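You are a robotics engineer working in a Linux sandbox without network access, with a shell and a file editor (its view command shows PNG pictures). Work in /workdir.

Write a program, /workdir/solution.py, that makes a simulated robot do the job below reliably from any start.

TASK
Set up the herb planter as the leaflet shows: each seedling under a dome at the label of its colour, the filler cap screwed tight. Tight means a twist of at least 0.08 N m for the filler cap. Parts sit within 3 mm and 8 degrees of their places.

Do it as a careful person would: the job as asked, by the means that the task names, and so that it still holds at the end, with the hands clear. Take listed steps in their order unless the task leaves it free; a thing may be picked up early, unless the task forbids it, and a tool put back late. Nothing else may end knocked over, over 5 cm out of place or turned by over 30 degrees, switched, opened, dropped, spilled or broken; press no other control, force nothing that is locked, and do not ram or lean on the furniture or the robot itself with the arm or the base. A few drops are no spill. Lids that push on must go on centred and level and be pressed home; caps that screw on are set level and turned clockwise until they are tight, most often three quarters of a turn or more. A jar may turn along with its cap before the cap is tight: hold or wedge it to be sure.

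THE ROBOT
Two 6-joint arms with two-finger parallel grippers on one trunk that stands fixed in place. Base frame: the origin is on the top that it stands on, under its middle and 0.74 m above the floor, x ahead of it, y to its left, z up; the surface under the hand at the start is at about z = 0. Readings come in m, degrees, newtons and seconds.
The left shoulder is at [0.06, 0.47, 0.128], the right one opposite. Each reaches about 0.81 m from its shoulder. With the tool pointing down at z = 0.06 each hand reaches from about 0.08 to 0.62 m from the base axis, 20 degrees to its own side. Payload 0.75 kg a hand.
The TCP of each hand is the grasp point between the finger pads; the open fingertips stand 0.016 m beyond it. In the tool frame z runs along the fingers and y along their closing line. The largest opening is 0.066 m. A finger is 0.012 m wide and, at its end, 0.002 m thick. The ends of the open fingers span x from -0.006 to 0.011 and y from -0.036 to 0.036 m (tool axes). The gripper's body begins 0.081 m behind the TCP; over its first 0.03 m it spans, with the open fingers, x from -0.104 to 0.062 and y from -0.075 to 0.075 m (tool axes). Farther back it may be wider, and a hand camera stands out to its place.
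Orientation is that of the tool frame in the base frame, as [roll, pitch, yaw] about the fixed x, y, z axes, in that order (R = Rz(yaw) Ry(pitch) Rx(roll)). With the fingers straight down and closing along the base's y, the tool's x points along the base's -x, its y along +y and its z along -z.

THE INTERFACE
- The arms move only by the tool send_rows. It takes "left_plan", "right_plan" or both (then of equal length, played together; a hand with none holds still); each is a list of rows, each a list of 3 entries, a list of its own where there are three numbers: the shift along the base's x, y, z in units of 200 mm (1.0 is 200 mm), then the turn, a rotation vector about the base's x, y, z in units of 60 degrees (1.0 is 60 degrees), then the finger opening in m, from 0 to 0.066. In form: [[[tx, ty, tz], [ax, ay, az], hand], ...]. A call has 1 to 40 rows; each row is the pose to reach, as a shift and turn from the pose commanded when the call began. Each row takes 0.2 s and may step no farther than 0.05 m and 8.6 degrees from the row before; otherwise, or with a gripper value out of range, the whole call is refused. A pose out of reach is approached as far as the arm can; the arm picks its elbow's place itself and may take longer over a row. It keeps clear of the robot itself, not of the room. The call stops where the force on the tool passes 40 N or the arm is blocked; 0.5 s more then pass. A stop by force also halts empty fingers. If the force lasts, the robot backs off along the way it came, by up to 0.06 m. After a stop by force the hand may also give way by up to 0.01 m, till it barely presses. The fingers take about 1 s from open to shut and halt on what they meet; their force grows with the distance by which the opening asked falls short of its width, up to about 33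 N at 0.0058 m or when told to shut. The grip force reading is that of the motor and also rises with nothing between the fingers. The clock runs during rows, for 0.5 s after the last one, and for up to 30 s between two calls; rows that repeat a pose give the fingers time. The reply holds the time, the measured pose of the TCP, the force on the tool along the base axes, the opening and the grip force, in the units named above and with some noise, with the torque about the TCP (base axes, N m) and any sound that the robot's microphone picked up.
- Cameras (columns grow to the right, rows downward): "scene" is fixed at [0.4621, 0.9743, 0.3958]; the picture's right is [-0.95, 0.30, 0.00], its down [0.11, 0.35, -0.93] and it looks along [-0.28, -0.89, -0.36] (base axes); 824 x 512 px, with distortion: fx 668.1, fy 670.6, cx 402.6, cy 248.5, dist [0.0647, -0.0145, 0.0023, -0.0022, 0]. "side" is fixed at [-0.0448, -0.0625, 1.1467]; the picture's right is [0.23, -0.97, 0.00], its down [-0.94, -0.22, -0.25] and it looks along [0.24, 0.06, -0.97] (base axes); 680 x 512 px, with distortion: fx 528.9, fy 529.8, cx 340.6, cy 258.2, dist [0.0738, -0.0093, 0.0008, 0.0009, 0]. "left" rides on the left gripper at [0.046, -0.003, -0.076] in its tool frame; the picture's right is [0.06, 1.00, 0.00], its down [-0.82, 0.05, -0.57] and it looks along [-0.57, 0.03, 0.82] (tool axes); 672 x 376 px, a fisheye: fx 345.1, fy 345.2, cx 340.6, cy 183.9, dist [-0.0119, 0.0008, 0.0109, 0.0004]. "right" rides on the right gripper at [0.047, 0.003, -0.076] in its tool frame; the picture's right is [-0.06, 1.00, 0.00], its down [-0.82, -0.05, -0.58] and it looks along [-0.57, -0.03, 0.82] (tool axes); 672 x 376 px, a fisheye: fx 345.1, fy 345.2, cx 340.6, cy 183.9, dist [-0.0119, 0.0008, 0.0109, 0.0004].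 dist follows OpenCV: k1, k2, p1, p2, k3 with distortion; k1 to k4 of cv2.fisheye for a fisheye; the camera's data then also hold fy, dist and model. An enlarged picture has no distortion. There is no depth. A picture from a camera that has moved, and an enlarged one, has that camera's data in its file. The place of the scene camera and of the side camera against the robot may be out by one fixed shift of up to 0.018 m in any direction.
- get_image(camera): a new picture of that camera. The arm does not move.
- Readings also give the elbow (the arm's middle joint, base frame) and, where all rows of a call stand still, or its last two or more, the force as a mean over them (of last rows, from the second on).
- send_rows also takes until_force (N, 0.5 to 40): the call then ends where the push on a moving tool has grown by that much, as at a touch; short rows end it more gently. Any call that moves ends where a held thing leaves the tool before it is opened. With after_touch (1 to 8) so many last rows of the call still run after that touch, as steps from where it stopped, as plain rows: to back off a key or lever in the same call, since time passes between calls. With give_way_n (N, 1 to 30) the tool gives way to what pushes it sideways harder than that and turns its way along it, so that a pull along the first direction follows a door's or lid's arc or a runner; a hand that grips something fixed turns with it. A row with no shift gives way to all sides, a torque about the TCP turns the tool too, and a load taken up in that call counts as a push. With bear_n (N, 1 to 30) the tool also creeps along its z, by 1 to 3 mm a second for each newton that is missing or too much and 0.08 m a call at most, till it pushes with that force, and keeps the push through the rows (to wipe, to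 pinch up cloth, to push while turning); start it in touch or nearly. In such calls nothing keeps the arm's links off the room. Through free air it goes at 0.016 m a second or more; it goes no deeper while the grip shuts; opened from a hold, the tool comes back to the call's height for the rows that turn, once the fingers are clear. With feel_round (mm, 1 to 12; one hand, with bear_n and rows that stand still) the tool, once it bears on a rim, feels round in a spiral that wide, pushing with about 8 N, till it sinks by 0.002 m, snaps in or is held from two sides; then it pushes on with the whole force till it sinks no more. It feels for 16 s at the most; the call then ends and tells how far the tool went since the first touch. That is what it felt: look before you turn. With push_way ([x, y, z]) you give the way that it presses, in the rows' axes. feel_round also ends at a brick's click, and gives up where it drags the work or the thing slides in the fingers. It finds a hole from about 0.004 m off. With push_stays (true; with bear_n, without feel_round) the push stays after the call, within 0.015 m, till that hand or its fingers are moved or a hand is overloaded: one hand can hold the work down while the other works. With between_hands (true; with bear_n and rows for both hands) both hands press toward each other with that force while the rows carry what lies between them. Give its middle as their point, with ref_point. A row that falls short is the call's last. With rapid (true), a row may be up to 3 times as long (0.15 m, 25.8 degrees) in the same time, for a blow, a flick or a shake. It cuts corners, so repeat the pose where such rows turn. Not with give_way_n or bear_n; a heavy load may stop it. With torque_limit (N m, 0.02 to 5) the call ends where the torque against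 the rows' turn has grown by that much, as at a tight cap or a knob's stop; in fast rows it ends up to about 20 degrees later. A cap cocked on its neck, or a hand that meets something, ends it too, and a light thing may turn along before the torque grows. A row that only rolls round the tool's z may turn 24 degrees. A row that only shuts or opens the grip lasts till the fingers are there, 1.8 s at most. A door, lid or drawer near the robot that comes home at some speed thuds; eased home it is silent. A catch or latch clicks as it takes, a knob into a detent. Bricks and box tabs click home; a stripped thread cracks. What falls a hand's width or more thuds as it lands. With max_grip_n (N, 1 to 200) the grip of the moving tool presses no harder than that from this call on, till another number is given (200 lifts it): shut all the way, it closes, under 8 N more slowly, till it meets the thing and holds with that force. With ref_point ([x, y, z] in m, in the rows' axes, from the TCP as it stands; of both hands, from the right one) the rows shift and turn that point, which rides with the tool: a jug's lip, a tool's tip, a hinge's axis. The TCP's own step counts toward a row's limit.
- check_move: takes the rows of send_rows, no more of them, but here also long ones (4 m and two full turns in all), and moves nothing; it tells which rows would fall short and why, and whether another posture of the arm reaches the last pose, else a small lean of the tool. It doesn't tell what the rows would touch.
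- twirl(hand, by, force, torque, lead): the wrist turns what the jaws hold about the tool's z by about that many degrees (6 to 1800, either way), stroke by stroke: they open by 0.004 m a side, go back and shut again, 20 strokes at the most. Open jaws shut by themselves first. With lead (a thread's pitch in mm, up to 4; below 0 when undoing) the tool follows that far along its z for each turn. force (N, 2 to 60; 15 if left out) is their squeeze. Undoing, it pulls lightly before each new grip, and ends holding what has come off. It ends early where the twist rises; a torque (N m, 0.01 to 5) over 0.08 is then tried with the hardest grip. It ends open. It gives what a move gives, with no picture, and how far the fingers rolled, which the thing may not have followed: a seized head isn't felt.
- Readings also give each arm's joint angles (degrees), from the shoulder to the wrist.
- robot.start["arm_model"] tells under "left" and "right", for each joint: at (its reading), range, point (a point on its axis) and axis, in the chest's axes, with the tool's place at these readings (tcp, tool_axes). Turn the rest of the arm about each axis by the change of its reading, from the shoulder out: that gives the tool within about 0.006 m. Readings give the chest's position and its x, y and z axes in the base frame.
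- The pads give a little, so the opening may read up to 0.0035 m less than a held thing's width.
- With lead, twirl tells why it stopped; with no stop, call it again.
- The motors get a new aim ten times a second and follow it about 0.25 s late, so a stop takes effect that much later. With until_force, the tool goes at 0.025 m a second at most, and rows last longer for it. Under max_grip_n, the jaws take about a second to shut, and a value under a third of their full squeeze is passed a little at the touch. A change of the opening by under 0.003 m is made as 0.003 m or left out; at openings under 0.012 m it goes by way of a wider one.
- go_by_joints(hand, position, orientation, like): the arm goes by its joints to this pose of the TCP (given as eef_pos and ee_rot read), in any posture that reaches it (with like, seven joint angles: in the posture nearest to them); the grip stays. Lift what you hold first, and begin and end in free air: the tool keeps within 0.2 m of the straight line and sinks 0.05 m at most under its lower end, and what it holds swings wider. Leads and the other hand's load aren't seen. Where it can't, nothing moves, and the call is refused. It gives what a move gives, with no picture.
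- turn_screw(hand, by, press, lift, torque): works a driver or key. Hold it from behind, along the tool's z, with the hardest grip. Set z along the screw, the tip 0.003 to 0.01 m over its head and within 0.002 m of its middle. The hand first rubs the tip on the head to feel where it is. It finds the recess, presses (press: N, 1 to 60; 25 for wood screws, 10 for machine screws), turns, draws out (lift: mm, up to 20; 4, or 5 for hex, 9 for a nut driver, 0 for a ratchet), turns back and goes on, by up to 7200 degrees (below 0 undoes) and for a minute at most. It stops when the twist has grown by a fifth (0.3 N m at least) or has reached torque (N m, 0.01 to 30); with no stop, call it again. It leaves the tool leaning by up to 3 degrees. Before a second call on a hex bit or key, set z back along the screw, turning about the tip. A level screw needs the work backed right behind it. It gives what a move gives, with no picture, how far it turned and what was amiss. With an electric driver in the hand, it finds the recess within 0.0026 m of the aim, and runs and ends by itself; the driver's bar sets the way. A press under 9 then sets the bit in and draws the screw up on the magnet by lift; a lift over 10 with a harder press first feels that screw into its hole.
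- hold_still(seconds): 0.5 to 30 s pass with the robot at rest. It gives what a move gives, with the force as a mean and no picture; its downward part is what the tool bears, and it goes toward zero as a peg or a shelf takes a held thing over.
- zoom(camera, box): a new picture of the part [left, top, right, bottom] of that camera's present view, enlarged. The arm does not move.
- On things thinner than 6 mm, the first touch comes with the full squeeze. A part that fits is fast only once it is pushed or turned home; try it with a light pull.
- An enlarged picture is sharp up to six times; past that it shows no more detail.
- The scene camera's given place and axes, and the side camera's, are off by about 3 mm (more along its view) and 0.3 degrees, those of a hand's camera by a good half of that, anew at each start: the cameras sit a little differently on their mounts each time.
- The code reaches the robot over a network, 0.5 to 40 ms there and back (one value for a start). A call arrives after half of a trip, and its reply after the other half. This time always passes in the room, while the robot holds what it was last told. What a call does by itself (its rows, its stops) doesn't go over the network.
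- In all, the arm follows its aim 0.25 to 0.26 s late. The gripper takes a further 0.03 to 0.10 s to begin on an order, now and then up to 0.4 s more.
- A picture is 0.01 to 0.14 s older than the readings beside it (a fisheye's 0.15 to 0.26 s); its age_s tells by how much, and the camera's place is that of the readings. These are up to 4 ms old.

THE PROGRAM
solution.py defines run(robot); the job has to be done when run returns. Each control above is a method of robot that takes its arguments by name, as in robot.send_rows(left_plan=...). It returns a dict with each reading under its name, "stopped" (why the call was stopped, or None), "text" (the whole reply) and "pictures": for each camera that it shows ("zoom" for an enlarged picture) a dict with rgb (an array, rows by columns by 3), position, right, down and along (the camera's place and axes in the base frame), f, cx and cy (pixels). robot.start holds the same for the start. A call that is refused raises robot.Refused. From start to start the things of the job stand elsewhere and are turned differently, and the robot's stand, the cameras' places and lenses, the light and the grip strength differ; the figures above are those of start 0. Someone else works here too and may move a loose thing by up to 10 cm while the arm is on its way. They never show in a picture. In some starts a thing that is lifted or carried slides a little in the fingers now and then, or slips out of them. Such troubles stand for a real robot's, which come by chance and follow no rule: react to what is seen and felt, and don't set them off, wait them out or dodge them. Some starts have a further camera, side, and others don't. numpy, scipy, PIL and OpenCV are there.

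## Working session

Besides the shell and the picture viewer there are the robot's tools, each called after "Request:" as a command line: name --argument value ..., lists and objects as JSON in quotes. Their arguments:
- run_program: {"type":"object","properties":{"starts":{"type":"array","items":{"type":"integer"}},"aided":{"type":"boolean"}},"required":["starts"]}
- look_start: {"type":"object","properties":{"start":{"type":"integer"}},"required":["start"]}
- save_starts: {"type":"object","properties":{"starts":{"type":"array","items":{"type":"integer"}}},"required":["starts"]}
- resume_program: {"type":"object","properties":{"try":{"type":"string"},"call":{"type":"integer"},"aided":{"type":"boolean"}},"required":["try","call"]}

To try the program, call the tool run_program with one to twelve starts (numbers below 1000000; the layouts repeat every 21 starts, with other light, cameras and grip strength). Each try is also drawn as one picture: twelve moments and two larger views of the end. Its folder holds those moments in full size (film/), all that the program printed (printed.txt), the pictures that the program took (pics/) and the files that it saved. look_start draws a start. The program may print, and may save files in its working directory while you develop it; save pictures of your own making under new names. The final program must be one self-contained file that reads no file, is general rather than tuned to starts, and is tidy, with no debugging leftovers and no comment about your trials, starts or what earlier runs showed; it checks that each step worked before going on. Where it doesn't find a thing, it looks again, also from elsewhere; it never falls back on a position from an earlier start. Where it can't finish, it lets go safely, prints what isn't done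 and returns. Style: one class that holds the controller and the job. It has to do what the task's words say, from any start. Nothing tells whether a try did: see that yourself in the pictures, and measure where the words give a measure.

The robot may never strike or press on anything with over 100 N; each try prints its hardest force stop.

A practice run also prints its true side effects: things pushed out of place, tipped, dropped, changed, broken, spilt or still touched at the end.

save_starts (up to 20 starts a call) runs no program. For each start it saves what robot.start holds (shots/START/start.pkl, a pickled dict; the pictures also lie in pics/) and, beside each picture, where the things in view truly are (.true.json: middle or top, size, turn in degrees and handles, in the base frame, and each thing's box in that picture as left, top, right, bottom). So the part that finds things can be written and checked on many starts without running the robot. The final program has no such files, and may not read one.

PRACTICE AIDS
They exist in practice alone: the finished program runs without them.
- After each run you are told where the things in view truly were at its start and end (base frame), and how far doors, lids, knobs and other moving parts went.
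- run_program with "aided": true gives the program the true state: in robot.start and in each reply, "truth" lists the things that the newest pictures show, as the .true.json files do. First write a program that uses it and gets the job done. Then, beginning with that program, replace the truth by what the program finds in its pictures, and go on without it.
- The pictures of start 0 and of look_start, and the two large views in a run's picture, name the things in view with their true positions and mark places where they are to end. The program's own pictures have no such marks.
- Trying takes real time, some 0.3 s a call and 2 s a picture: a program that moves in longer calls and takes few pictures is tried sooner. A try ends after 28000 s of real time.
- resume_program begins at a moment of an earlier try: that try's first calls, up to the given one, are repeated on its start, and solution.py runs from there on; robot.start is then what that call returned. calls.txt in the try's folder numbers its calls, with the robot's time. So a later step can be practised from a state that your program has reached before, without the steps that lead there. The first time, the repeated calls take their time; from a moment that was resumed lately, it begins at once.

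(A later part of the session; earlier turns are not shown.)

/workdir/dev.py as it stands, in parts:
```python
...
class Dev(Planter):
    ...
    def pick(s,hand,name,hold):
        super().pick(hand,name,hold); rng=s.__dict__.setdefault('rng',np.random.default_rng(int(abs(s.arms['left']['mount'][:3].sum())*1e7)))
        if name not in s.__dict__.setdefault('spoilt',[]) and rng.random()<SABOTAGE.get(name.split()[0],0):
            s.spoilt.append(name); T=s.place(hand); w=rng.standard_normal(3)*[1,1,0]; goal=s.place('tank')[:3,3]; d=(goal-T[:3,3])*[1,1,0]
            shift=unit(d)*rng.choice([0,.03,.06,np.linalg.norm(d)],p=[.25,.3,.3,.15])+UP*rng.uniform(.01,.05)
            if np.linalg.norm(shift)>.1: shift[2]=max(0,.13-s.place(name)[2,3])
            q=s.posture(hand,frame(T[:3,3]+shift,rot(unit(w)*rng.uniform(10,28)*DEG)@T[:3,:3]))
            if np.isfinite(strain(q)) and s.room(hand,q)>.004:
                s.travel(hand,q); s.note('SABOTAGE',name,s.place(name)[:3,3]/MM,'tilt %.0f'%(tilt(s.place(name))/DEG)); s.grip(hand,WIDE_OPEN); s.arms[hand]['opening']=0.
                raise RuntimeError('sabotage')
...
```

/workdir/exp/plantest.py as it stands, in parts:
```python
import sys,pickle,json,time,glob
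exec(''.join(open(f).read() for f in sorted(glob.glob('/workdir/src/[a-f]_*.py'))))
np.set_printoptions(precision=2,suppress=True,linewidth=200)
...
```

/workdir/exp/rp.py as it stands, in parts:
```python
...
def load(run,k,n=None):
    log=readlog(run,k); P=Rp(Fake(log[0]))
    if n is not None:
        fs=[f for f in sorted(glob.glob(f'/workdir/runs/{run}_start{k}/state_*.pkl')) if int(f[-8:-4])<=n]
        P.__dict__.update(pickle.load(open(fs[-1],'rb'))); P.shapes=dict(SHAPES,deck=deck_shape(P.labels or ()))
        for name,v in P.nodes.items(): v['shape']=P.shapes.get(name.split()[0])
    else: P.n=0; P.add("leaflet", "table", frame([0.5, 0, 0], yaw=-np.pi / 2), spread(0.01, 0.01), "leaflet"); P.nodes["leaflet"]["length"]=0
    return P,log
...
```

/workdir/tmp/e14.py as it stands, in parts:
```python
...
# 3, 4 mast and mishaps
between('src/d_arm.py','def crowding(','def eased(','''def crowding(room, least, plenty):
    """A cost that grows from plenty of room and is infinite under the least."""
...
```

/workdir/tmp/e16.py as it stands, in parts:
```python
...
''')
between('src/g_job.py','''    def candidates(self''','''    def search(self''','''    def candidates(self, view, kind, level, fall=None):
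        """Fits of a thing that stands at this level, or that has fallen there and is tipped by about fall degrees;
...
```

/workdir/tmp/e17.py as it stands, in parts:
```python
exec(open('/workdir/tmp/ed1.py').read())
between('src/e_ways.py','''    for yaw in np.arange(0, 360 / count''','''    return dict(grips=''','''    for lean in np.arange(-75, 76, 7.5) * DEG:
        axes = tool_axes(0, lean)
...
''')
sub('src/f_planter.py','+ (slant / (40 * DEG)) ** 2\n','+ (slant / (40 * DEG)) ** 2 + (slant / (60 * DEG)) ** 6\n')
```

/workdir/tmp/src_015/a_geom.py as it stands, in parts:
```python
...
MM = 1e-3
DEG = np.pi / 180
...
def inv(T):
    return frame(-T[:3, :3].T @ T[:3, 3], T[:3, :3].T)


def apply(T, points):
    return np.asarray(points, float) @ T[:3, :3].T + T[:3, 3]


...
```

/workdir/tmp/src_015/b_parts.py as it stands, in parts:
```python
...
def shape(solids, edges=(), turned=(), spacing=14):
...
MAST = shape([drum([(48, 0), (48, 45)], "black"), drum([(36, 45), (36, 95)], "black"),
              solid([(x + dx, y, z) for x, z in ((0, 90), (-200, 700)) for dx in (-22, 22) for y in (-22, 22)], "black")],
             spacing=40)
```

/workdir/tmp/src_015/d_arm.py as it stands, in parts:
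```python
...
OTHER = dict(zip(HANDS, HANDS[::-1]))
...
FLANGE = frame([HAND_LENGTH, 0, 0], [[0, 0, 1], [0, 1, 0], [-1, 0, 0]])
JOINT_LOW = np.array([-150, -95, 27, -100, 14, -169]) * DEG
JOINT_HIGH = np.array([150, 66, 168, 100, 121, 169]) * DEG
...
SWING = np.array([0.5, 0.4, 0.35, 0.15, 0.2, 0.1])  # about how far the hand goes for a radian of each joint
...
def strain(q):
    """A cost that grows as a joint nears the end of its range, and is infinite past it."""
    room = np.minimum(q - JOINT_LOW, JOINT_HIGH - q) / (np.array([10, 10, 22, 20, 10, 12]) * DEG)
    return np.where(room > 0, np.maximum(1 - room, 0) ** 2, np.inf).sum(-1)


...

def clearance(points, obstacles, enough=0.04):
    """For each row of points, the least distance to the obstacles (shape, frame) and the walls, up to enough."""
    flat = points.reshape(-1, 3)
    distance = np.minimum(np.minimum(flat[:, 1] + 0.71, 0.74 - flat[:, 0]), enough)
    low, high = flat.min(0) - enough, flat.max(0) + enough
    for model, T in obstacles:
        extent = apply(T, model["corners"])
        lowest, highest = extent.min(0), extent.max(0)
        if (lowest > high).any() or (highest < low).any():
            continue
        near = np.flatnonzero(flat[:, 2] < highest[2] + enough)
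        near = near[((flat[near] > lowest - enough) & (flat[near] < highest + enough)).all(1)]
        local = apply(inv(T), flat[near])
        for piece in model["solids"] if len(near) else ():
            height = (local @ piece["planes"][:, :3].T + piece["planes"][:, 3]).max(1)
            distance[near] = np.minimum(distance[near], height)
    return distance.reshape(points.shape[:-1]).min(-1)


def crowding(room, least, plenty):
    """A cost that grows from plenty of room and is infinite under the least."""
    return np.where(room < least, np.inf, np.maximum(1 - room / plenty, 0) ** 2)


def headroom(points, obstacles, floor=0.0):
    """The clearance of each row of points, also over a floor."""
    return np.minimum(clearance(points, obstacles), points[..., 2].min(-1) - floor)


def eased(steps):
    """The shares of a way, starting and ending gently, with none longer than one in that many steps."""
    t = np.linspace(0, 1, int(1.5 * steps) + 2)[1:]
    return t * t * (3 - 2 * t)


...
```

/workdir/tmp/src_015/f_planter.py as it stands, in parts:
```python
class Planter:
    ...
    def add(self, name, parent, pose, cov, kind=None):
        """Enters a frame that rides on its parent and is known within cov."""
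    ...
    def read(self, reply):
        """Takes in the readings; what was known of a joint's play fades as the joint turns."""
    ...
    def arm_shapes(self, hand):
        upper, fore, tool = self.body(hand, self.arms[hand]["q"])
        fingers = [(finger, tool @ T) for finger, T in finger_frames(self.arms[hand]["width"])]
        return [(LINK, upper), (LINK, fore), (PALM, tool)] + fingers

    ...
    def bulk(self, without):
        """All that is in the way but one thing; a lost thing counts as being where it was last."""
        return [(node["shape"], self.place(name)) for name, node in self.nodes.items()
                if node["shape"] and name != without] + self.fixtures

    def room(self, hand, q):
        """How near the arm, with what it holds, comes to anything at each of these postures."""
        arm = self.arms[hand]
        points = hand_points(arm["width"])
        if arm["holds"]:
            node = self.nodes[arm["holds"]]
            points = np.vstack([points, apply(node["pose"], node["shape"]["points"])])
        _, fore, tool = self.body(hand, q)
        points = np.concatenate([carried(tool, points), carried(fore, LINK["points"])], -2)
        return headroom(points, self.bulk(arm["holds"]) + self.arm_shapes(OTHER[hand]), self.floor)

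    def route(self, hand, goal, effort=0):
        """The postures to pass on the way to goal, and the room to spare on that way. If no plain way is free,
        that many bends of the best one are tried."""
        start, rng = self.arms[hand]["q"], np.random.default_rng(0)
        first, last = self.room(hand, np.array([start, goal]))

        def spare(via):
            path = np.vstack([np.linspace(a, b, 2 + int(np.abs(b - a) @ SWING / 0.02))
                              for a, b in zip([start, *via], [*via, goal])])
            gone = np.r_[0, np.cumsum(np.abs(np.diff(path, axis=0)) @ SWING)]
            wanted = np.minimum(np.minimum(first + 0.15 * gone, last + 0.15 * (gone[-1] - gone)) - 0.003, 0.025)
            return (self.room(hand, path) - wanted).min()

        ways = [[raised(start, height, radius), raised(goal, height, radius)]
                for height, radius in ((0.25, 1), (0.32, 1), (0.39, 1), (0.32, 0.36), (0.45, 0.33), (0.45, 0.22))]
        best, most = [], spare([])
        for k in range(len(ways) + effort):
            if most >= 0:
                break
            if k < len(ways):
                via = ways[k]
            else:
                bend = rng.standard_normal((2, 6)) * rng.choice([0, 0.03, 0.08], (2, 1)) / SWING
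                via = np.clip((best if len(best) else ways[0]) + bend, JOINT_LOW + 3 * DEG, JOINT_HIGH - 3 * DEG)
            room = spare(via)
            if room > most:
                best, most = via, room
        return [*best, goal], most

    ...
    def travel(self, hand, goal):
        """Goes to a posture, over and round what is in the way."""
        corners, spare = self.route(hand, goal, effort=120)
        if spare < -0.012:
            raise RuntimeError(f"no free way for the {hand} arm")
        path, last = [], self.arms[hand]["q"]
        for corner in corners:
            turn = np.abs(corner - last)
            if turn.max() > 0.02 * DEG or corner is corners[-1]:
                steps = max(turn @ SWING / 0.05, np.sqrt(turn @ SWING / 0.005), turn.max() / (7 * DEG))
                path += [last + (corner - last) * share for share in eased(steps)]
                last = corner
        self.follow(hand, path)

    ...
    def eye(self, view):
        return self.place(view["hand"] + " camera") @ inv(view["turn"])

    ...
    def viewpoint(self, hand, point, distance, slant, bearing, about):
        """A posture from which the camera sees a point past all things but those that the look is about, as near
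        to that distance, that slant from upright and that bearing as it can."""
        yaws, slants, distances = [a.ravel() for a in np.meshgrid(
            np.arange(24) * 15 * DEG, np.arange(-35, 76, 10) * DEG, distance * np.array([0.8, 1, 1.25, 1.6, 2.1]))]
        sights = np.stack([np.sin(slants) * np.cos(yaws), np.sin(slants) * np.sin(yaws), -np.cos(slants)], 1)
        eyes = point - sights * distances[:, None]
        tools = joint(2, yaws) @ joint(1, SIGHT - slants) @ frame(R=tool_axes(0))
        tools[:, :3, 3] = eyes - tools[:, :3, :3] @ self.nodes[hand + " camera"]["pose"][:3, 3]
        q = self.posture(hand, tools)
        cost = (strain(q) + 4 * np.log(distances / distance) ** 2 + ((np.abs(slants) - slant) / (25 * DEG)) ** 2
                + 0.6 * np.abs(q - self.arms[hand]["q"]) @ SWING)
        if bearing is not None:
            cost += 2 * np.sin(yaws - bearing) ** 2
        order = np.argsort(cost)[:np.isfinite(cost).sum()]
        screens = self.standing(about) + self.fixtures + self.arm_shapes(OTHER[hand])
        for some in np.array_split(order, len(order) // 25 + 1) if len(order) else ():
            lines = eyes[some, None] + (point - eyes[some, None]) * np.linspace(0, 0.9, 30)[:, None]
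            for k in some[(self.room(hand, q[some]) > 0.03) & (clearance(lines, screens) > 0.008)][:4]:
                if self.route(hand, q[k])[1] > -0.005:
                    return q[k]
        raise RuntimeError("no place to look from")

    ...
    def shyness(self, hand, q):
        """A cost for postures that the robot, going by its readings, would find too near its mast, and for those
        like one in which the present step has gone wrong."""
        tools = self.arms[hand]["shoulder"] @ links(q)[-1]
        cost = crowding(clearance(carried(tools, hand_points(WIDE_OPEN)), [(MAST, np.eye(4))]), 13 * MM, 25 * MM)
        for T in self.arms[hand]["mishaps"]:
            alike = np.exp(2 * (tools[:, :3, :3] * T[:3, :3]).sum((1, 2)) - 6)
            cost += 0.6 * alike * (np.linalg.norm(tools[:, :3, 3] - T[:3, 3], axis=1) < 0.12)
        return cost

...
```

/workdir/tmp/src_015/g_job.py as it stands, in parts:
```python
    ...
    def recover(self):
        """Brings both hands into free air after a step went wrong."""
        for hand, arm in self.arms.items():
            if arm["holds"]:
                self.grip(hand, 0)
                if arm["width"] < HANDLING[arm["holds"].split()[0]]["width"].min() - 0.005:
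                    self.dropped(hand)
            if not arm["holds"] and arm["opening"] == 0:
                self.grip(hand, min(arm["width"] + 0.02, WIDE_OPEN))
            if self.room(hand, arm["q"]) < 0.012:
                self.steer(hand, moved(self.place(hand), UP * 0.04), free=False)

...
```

View /workdir/tmp/m.jpg

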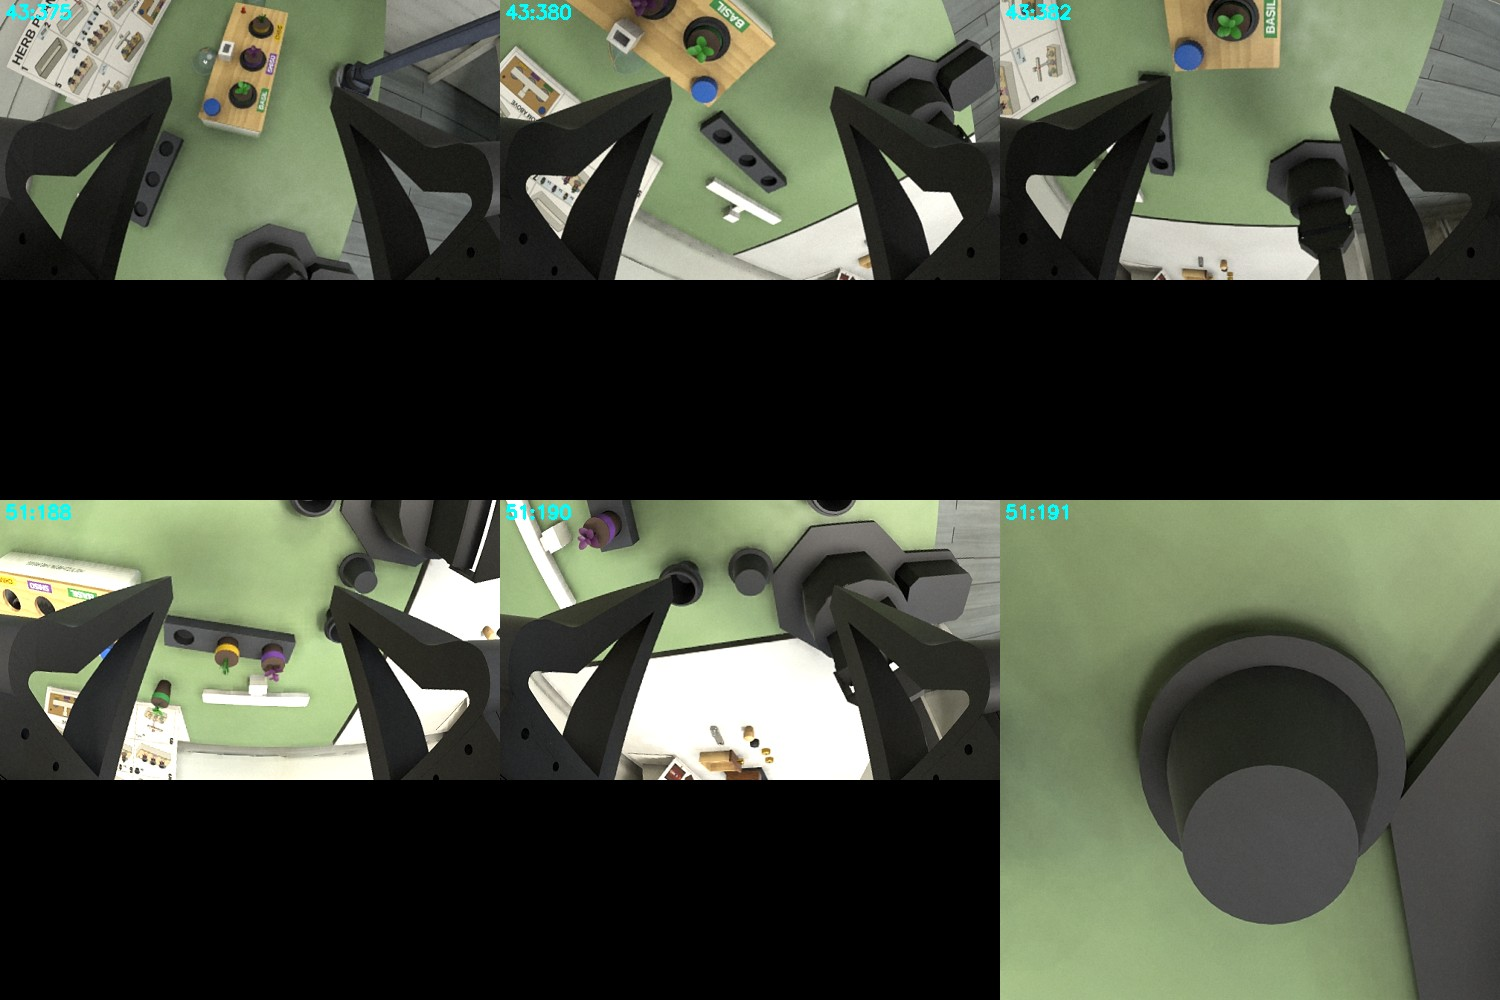

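```bash
cd /workdir && cat tmp/ed1.py
cat > tmp/e1.py <<'EOF'
exec(open('/workdir/tmp/ed1.py').read())
D='d_arm.py'; E='e_ways.py'; F='f_planter.py'; G='g_job.py'
import os; os.chdir('/workdir/src')
def sub(f,a,b,n=1):
    s=open(f).read(); assert s.count(a)==n,(f,a,s.count(a)); open(f,'w').write(s.replace(a,b))
def between(f,a,b,new):
    s=open(f).read(); i=s.index(a); j=s.index(b,i); open(f,'w').write(s[:i]+new+s[j:])
sub(D,'[-150, -95, 27, -100, 14, -169]','[-150, -95, 33, -100, 14, -169]')
sub(D,'''(np.array([10, 10, 22, 20, 10, 12]) * DEG)
    return np.where(room > 0, np.maximum(1 - room, 0) ** 2, np.inf).sum(-1)''','''(np.array([10, 10, 27, 20, 10, 12]) * DEG)
    return np.where(room > 0, np.maximum(1 - room, 0) ** 2 * [1, 1, 2, 1, 1, 1], np.inf).sum(-1)''')
between(D,'def clearance(','def crowding(','''def gaps(points, obstacles, enough=0.04):
    """For each row of points, its least distance (up to enough) to each obstacle (shape, frame) and to the walls."""
    flat = points.reshape(-1, 3)
    least = np.full(points.shape[:-2] + (len(obstacles) + 1,), enough)
    least[..., -1] = np.minimum(points[..., 1] + 0.71, 0.74 - points[..., 0]).min(-1)
    low, high = flat.min(0) - enough, flat.max(0) + enough
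    for k, (model, T) in enumerate(obstacles):
        extent = apply(T, model["corners"])
        lowest, highest = extent.min(0), extent.max(0)
        if (lowest > high).any() or (highest < low).any():
            continue
        near = np.flatnonzero(flat[:, 2] < highest[2] + enough)
        near = near[((flat[near] > lowest - enough) & (flat[near] < highest + enough)).all(1)]
        if len(near):
            local, distance = apply(inv(T), flat[near]), np.full(len(flat), enough)
            distance[near] = np.min([(local @ piece["planes"][:, :3].T + piece["planes"][:, 3]).max(1)
                                     for piece in model["solids"]], 0)
            least[..., k] = distance.reshape(points.shape[:-1]).min(-1)
    return np.minimum(least, enough)


def clearance(points, obstacles):
    return gaps(points, obstacles).min(-1)


''')
between(D,'def headroom(','def eased(','''def headroom(points, obstacles):
    """The clearance of each row of points, also over the table."""
    return np.minimum(clearance(points, obstacles), points[..., 2].min(-1))


''')
sub(F,'''"""How near the arm, with what it holds, comes to anything at each of these postures."""''','''"""At each of these postures, how near the arm and what it holds come to each obstacle, and last to the floor."""''')
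sub(F,'''        return headroom(points, self.bulk(arm["holds"]) + self.arm_shapes(OTHER[hand]), self.floor)
''','''        return np.concatenate([gaps(points, self.bulk(arm["holds"]) + self.arm_shapes(OTHER[hand])),
                               points[..., 2:].min(-2) - self.floor], -1)
''')
between(F,'    def route(','        ways = [','''    def route(self, hand, goal, effort=0):
        """The postures to pass on the way to goal, and what share of the wanted room that way lacks. If no plain
        way is free, that many bends of the best one are tried."""
        start, rng = self.arms[hand]["q"], np.random.default_rng(0)
        first, last = self.room(hand, np.array([start, goal]))
        widening = np.r_[np.full(len(first) - 1, 0.15), 0.3]

        def lack(via):
            path = np.vstack([np.linspace(a, b, 2 + int(np.abs(b - a) @ SWING / 0.02))
                              for a, b in zip([start, *via], [*via, goal])])
            gone = np.r_[0, np.cumsum(np.abs(np.diff(path, axis=0)) @ SWING)][:, None]
            wanted = np.minimum(np.minimum(first + widening * gone, last + widening * (gone[-1] - gone)) - 0.003, 0.025)
            return ((wanted - self.room(hand, path)) / np.maximum(wanted, 0.006)).max()

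''')
sub(F,'''best, most = [], spare([])''','''best, least = [], lack([])''')
sub(F,'''if most >= 0:''','''if least <= 0:''')
sub(F,'''            room = spare(via)
            if room > most:
                best, most = via, room
        return [*best, goal], most''','''            lacking = lack(via)
            if lacking < least:
                best, least = via, lacking
        return [*best, goal], least''')
sub(F,'''corners, spare = self.route(hand, goal, effort=120)
        if spare < -0.012:''','''corners, lacking = self.route(hand, goal, effort=120)
        if lacking > 0.5:''')
sub(F,'(self.room(hand, q[some]) > 0.03)','(self.room(hand, q[some]).min(-1) > 0.03)')
sub(F,'if self.route(hand, q[k])[1] > -0.005:','if self.route(hand, q[k])[1] < 0.2:')
sub(F,'''too near its mast, and for those''','''too near its body, and for those''')
sub(F,'''[(MAST, np.eye(4))]), 13 * MM, 25 * MM)''','''self.fixtures), 13 * MM, 25 * MM)''')
sub(G,'if self.room(hand, arm["q"]) < 0.012:','if self.room(hand, arm["q"]).min() < 0.012:')
sub('../dev.py','s.room(hand,q)>.004','s.room(hand,q).min()>.004')
EOF
python3 exp/plantest.py 0 1 2 3 4 5 6 7 8 9 > tmp/pt_old1.txt & python3 exp/plantest.py 10 11 12 13 14 15 16 17 18 19 > tmp/pt_old2.txt; wait; python3 tmp/e1.py; python3 exp/plantest.py 0 1 2 3 4 5 6 7 8 9 > tmp/pt_new1.txt & python3 exp/plantest.py 10 11 12 13 14 15 16 17 18 19 > tmp/pt_new2.txt; wait; cat tmp/pt_old?.txt | cut -c1-200; echo; cat tmp/pt_new?.txt | cut -c1-260
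```

```text
import re
def sub(f,a,b,n=1):
    p='/workdir/'+f; s=open(p).read(); assert s.count(a)>=1,(f,a); assert n!=1 or s.count(a)==1,(f,a,s.count(a)); open(p,'w').write(s.replace(a,b))
def between(f,a,b,new):
    p='/workdir/'+f; s=open(p).read(); i=s.index(a); j=s.index(b,i); open(p,'w').write(s[:i]+new+s[j:])
0 30s cap: r+0(2.4)@0.35,-0.00 l+0(0.3) | dome 1: l+29(1.6) | post: r+29(1.5) | hood: l+0x(0.1)
1 31s cap: r+0(2.4)@0.11,0.09 l+0(0.3) | post: r+29(1.6) | hood: l+7(0.5)
2 8s hood: l+7(0.6)
3 15s cup 3: l+29(1.6) | yellow: l+29(1.7) | hood: l+0(2.3)@0.14,-0.06,-105 r-7(0.8)
4 9s hood: l-14(1.1)
5 26s cap: r+0(2.4)@0.11,-0.09 l+0(0.4) | dome 1: r+37(2.2) | post: r+29(1.7) | hood: l+0x(0.2)
6 4s cap: r+29(2.1) | hood: l+14x(0.9)
7 5s yellow: l+37(2.4) | hood: l-29(2.1)
8 5s hood: l+7x(0.9)
9 4s hood: l+37(2.2)
10 9s cup 3: l+37(2.2) | yellow: l+37(2.3) | hood: l+37(2.3)
11 9s cap: r+29(2.0) | hood: l+14(1.0)
12 15s cup 1: r+29(1.5) | green: l+29(1.6) | hood: l+22x(3.3)@0.35,-0.00,135 r+0x(0.4)
13 21s cup 3: l+37(2.2) | yellow: l+0(1.7)@0.17,-0.03 r+0(0.1) | hood: l+0(1.7)@0.14,-0.00,-90 r+0(0.1)
14 8s cup 3: l+29(2.0) | yellow: l+37(2.2) | hood: l+37(2.5)
15 18s float: r+29(1.6) | deck: r+22(2.5)@0.56,-0.42,45 r+0(0.1) | dome 3: r+29(1.6) | hood: l+0x(0.2)
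16 8s cup 3: l+29(1.6) | yellow: l+29(1.8) | hood: l+37(2.3)
17 8s hood: l+14(0.7)
18 9s hood: l+22(1.1)
19 8s yellow: l+29(1.5) | hood: l+29(1.6)

0 26s cap: r+0(2.5)@0.11,0.06 l+0(0.4) | dome 1: r+37(2.4) | post: r+29(1.6) | hood: l+0x(0.3)
1 28s cap: r+0(2.4)@0.11,-0.06 l+0(0.3) | dome 1: r+29(2.0) | post: r+29(1.9) | hood: l+14(0.7)
2 9s cap: r+29(1.7) | hood: l+14(0.7)
3 24s cup 3: l+37(2.2) | yellow: l+0(1.5)@0.17,0.03 r+0(0.0) | hood: l+0(2.4)@0.14,0.06,-59 r+7(0.8)
4 11s hood: l-14(1.3)
5 27s cap: r+0(2.5)@0.11,-0.06 l+0(0.4) | dome 1: r+37(2.5) | post: r+37(2.3) | hood: l+0x(0.2)
6 29s cap: r+0(2.3)@0.11,-0.06 l+0(0.3) | dome 1: r+29(1.5) | post: r+29(1.6) | hood: l-14(1.1)
7 21s cup 3: r+29(1.6) | yellow: l+0(1.6)@0.29,-0.00 r+0(0.1) | hood: l+0x(2.2)@0.32,-0.00,45 r+0x(0.6)
8 12s deck: l-22(1.5) | cap: r+29(1.7) | hood: l+14x(1.9)
9 17s cup 3: l+29(1.6) | yellow: l+29(1.8) | hood: l+0x(2.2)@0.14,0.06,-59 r+0(0.4)
10 21s cup 3: l+37(2.5) | yellow: l+0(1.7)@0.17,0.03 r+0(0.1) | hood: l+0x(2.2)@0.11,0.06,90 r+7x(0.5)
11 31s cap: r+0(2.3)@0.14,-0.03 l+0(0.3) | dome 1: r+29(1.5) | post: r+29(1.5) | hood: l+22(1.2)
12 16s cup 1: r+29(1.7) | green: l+29(2.1) | hood: l+29x(3.7)@0.35,-0.00,135 r+7(0.6)
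13 23s cup 3: l+0(1.7)@0.17,-0.03 r+0(0.1) | yellow: l+0(1.7)@0.17,-0.03 r+0(0.1) | hood: l+0x(2.1)@0.14,0.03,180 r+7x(0.4)
14 20s cup 3: l+37(2.4) | yellow: l+37(2.5) | hood: l+0(2.3)@0.14,0.06,-90 r+0(0.7)
15 24s float: r+37(2.2) | deck: r+22(3.4)@0.53,-0.45,45 r+0(0.6) | dome 3: r+37(2.3) | hood: l+7x(0.5)
16 25s cup 3: l+37(2.2) | yellow: l+0(1.7)@0.14,0.03 r+0(0.1) | hood: l+0x(1.9)@0.11,0.06,-165 r+0(0.2)
17 10s cap: r+29(1.8) | hood: l+22(1.0)
18 10s cup 1: r+29(1.5) | green: l+29(1.7) | hood: l+22(1.3)
19 20s cup 3: l+29(1.9) | yellow: l+29(2.1) | hood: l+0(2.5)@0.11,0.06,-165 r+0(0.6)
```

```bash
cd /workdir && cat > exp/phantom.py <<'EOF'
import sys,glob,pickle,numpy as np
rows=[]
for f in sorted(glob.glob('/workdir/runs/%s_start*/log.pkl'%sys.argv[1])):
    fh=open(f,'rb')
    while True:
        try: r=pickle.load(fh)
        except EOFError: break
        if r['control']=='send_rows':
            h='left' if 'left_plan' in r['args'] else 'right'
            rows.append((r[h+'_joint angles'][3],np.linalg.norm(r[h+'_contact_force']),'40 N' in str(r['stopped']),r[h+'_joint angles'][1]))
R=np.array(rows,float)
for a,b in zip((27,36,39,42,45,48,52,56,62,70,90),(36,39,42,45,48,52,56,62,70,90,170)):
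    k=(R[:,0]>=a)&(R[:,0]<b)
    if k.any(): print(a,b,k.sum(),'F pct50/90/99/max',np.percentile(R[k,1],[50,90,99,100]).round(),'stops',int(R[k,2].sum()))
EOF
python3 exp/phantom.py '01[25]'
```

```text
27 36 51 F pct50/90/99/max [20. 30. 34. 35.] stops 5
36 39 52 F pct50/90/99/max [18. 28. 31. 32.] stops 0
39 42 169 F pct50/90/99/max [14. 27. 32. 33.] stops 0
42 45 203 F pct50/90/99/max [15. 25. 31. 32.] stops 2
45 48 303 F pct50/90/99/max [13. 26. 31. 32.] stops 0
48 52 473 F pct50/90/99/max [13. 24. 29. 31.] stops 0
52 56 483 F pct50/90/99/max [10. 22. 26. 28.] stops 0
56 62 430 F pct50/90/99/max [11. 22. 26. 29.] stops 0
62 70 617 F pct50/90/99/max [ 8. 18. 23. 30.] stops 0
70 90 1717 F pct50/90/99/max [ 7. 16. 20. 23.] stops 0
90 170 4039 F pct50/90/99/max [ 5. 11. 15. 22.] stops 0
```

```bash
cd /workdir && python3 - <<'EOF'
import glob,collections,numpy as np,re
C=collections.defaultdict(list)
for f in sorted(glob.glob('runs/012_start*/dev.txt')+glob.glob('runs/015_start4[58]/dev.txt')):
    done=set()
    for l in open(f):
        w=l.split()
        if len(w)>4 and w[3]=='DONE': done.add(l[17:].split('[')[0].replace('DONE','').strip())
        m=re.match(r' *(\d+) +\d+ +\d+ +(.*?) +(True|False) sh (\S+) len +(\d+) shown (\S+)',l)
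        if m and m[2] in done: C[m[2].split()[0]].append((m[3]=='True',float(m[4]),float(m[6]),f[5:16]+':'+m[1]))
for k,v in C.items():
    bad=[x for x in v if x[1]<.15 and x[2]>.7]
    print(k,len(v),'true %.2f'%np.mean([x[0] for x in v]),'gone',len(bad),[x[3] for x in bad][:5],' <.35&shown>.6:',sum(x[1]<.35 and x[2]>.6 for x in v))
EOF
```

```text
deck 849 true 0.90 gone 0 []  <.35&shown>.6: 0
cap 264 true 0.98 gone 0 []  <.35&shown>.6: 0
cup 683 true 0.91 gone 0 []  <.35&shown>.6: 0
float 46 true 1.00 gone 0 []  <.35&shown>.6: 0
green 52 true 1.00 gone 0 []  <.35&shown>.6: 0
purple 89 true 1.00 gone 0 []  <.35&shown>.6: 0
yellow 30 true 1.00 gone 0 []  <.35&shown>.6: 0
dome 215 true 0.94 gone 0 []  <.35&shown>.6: 0
post 19 true 1.00 gone 0 []  <.35&shown>.6: 0
```

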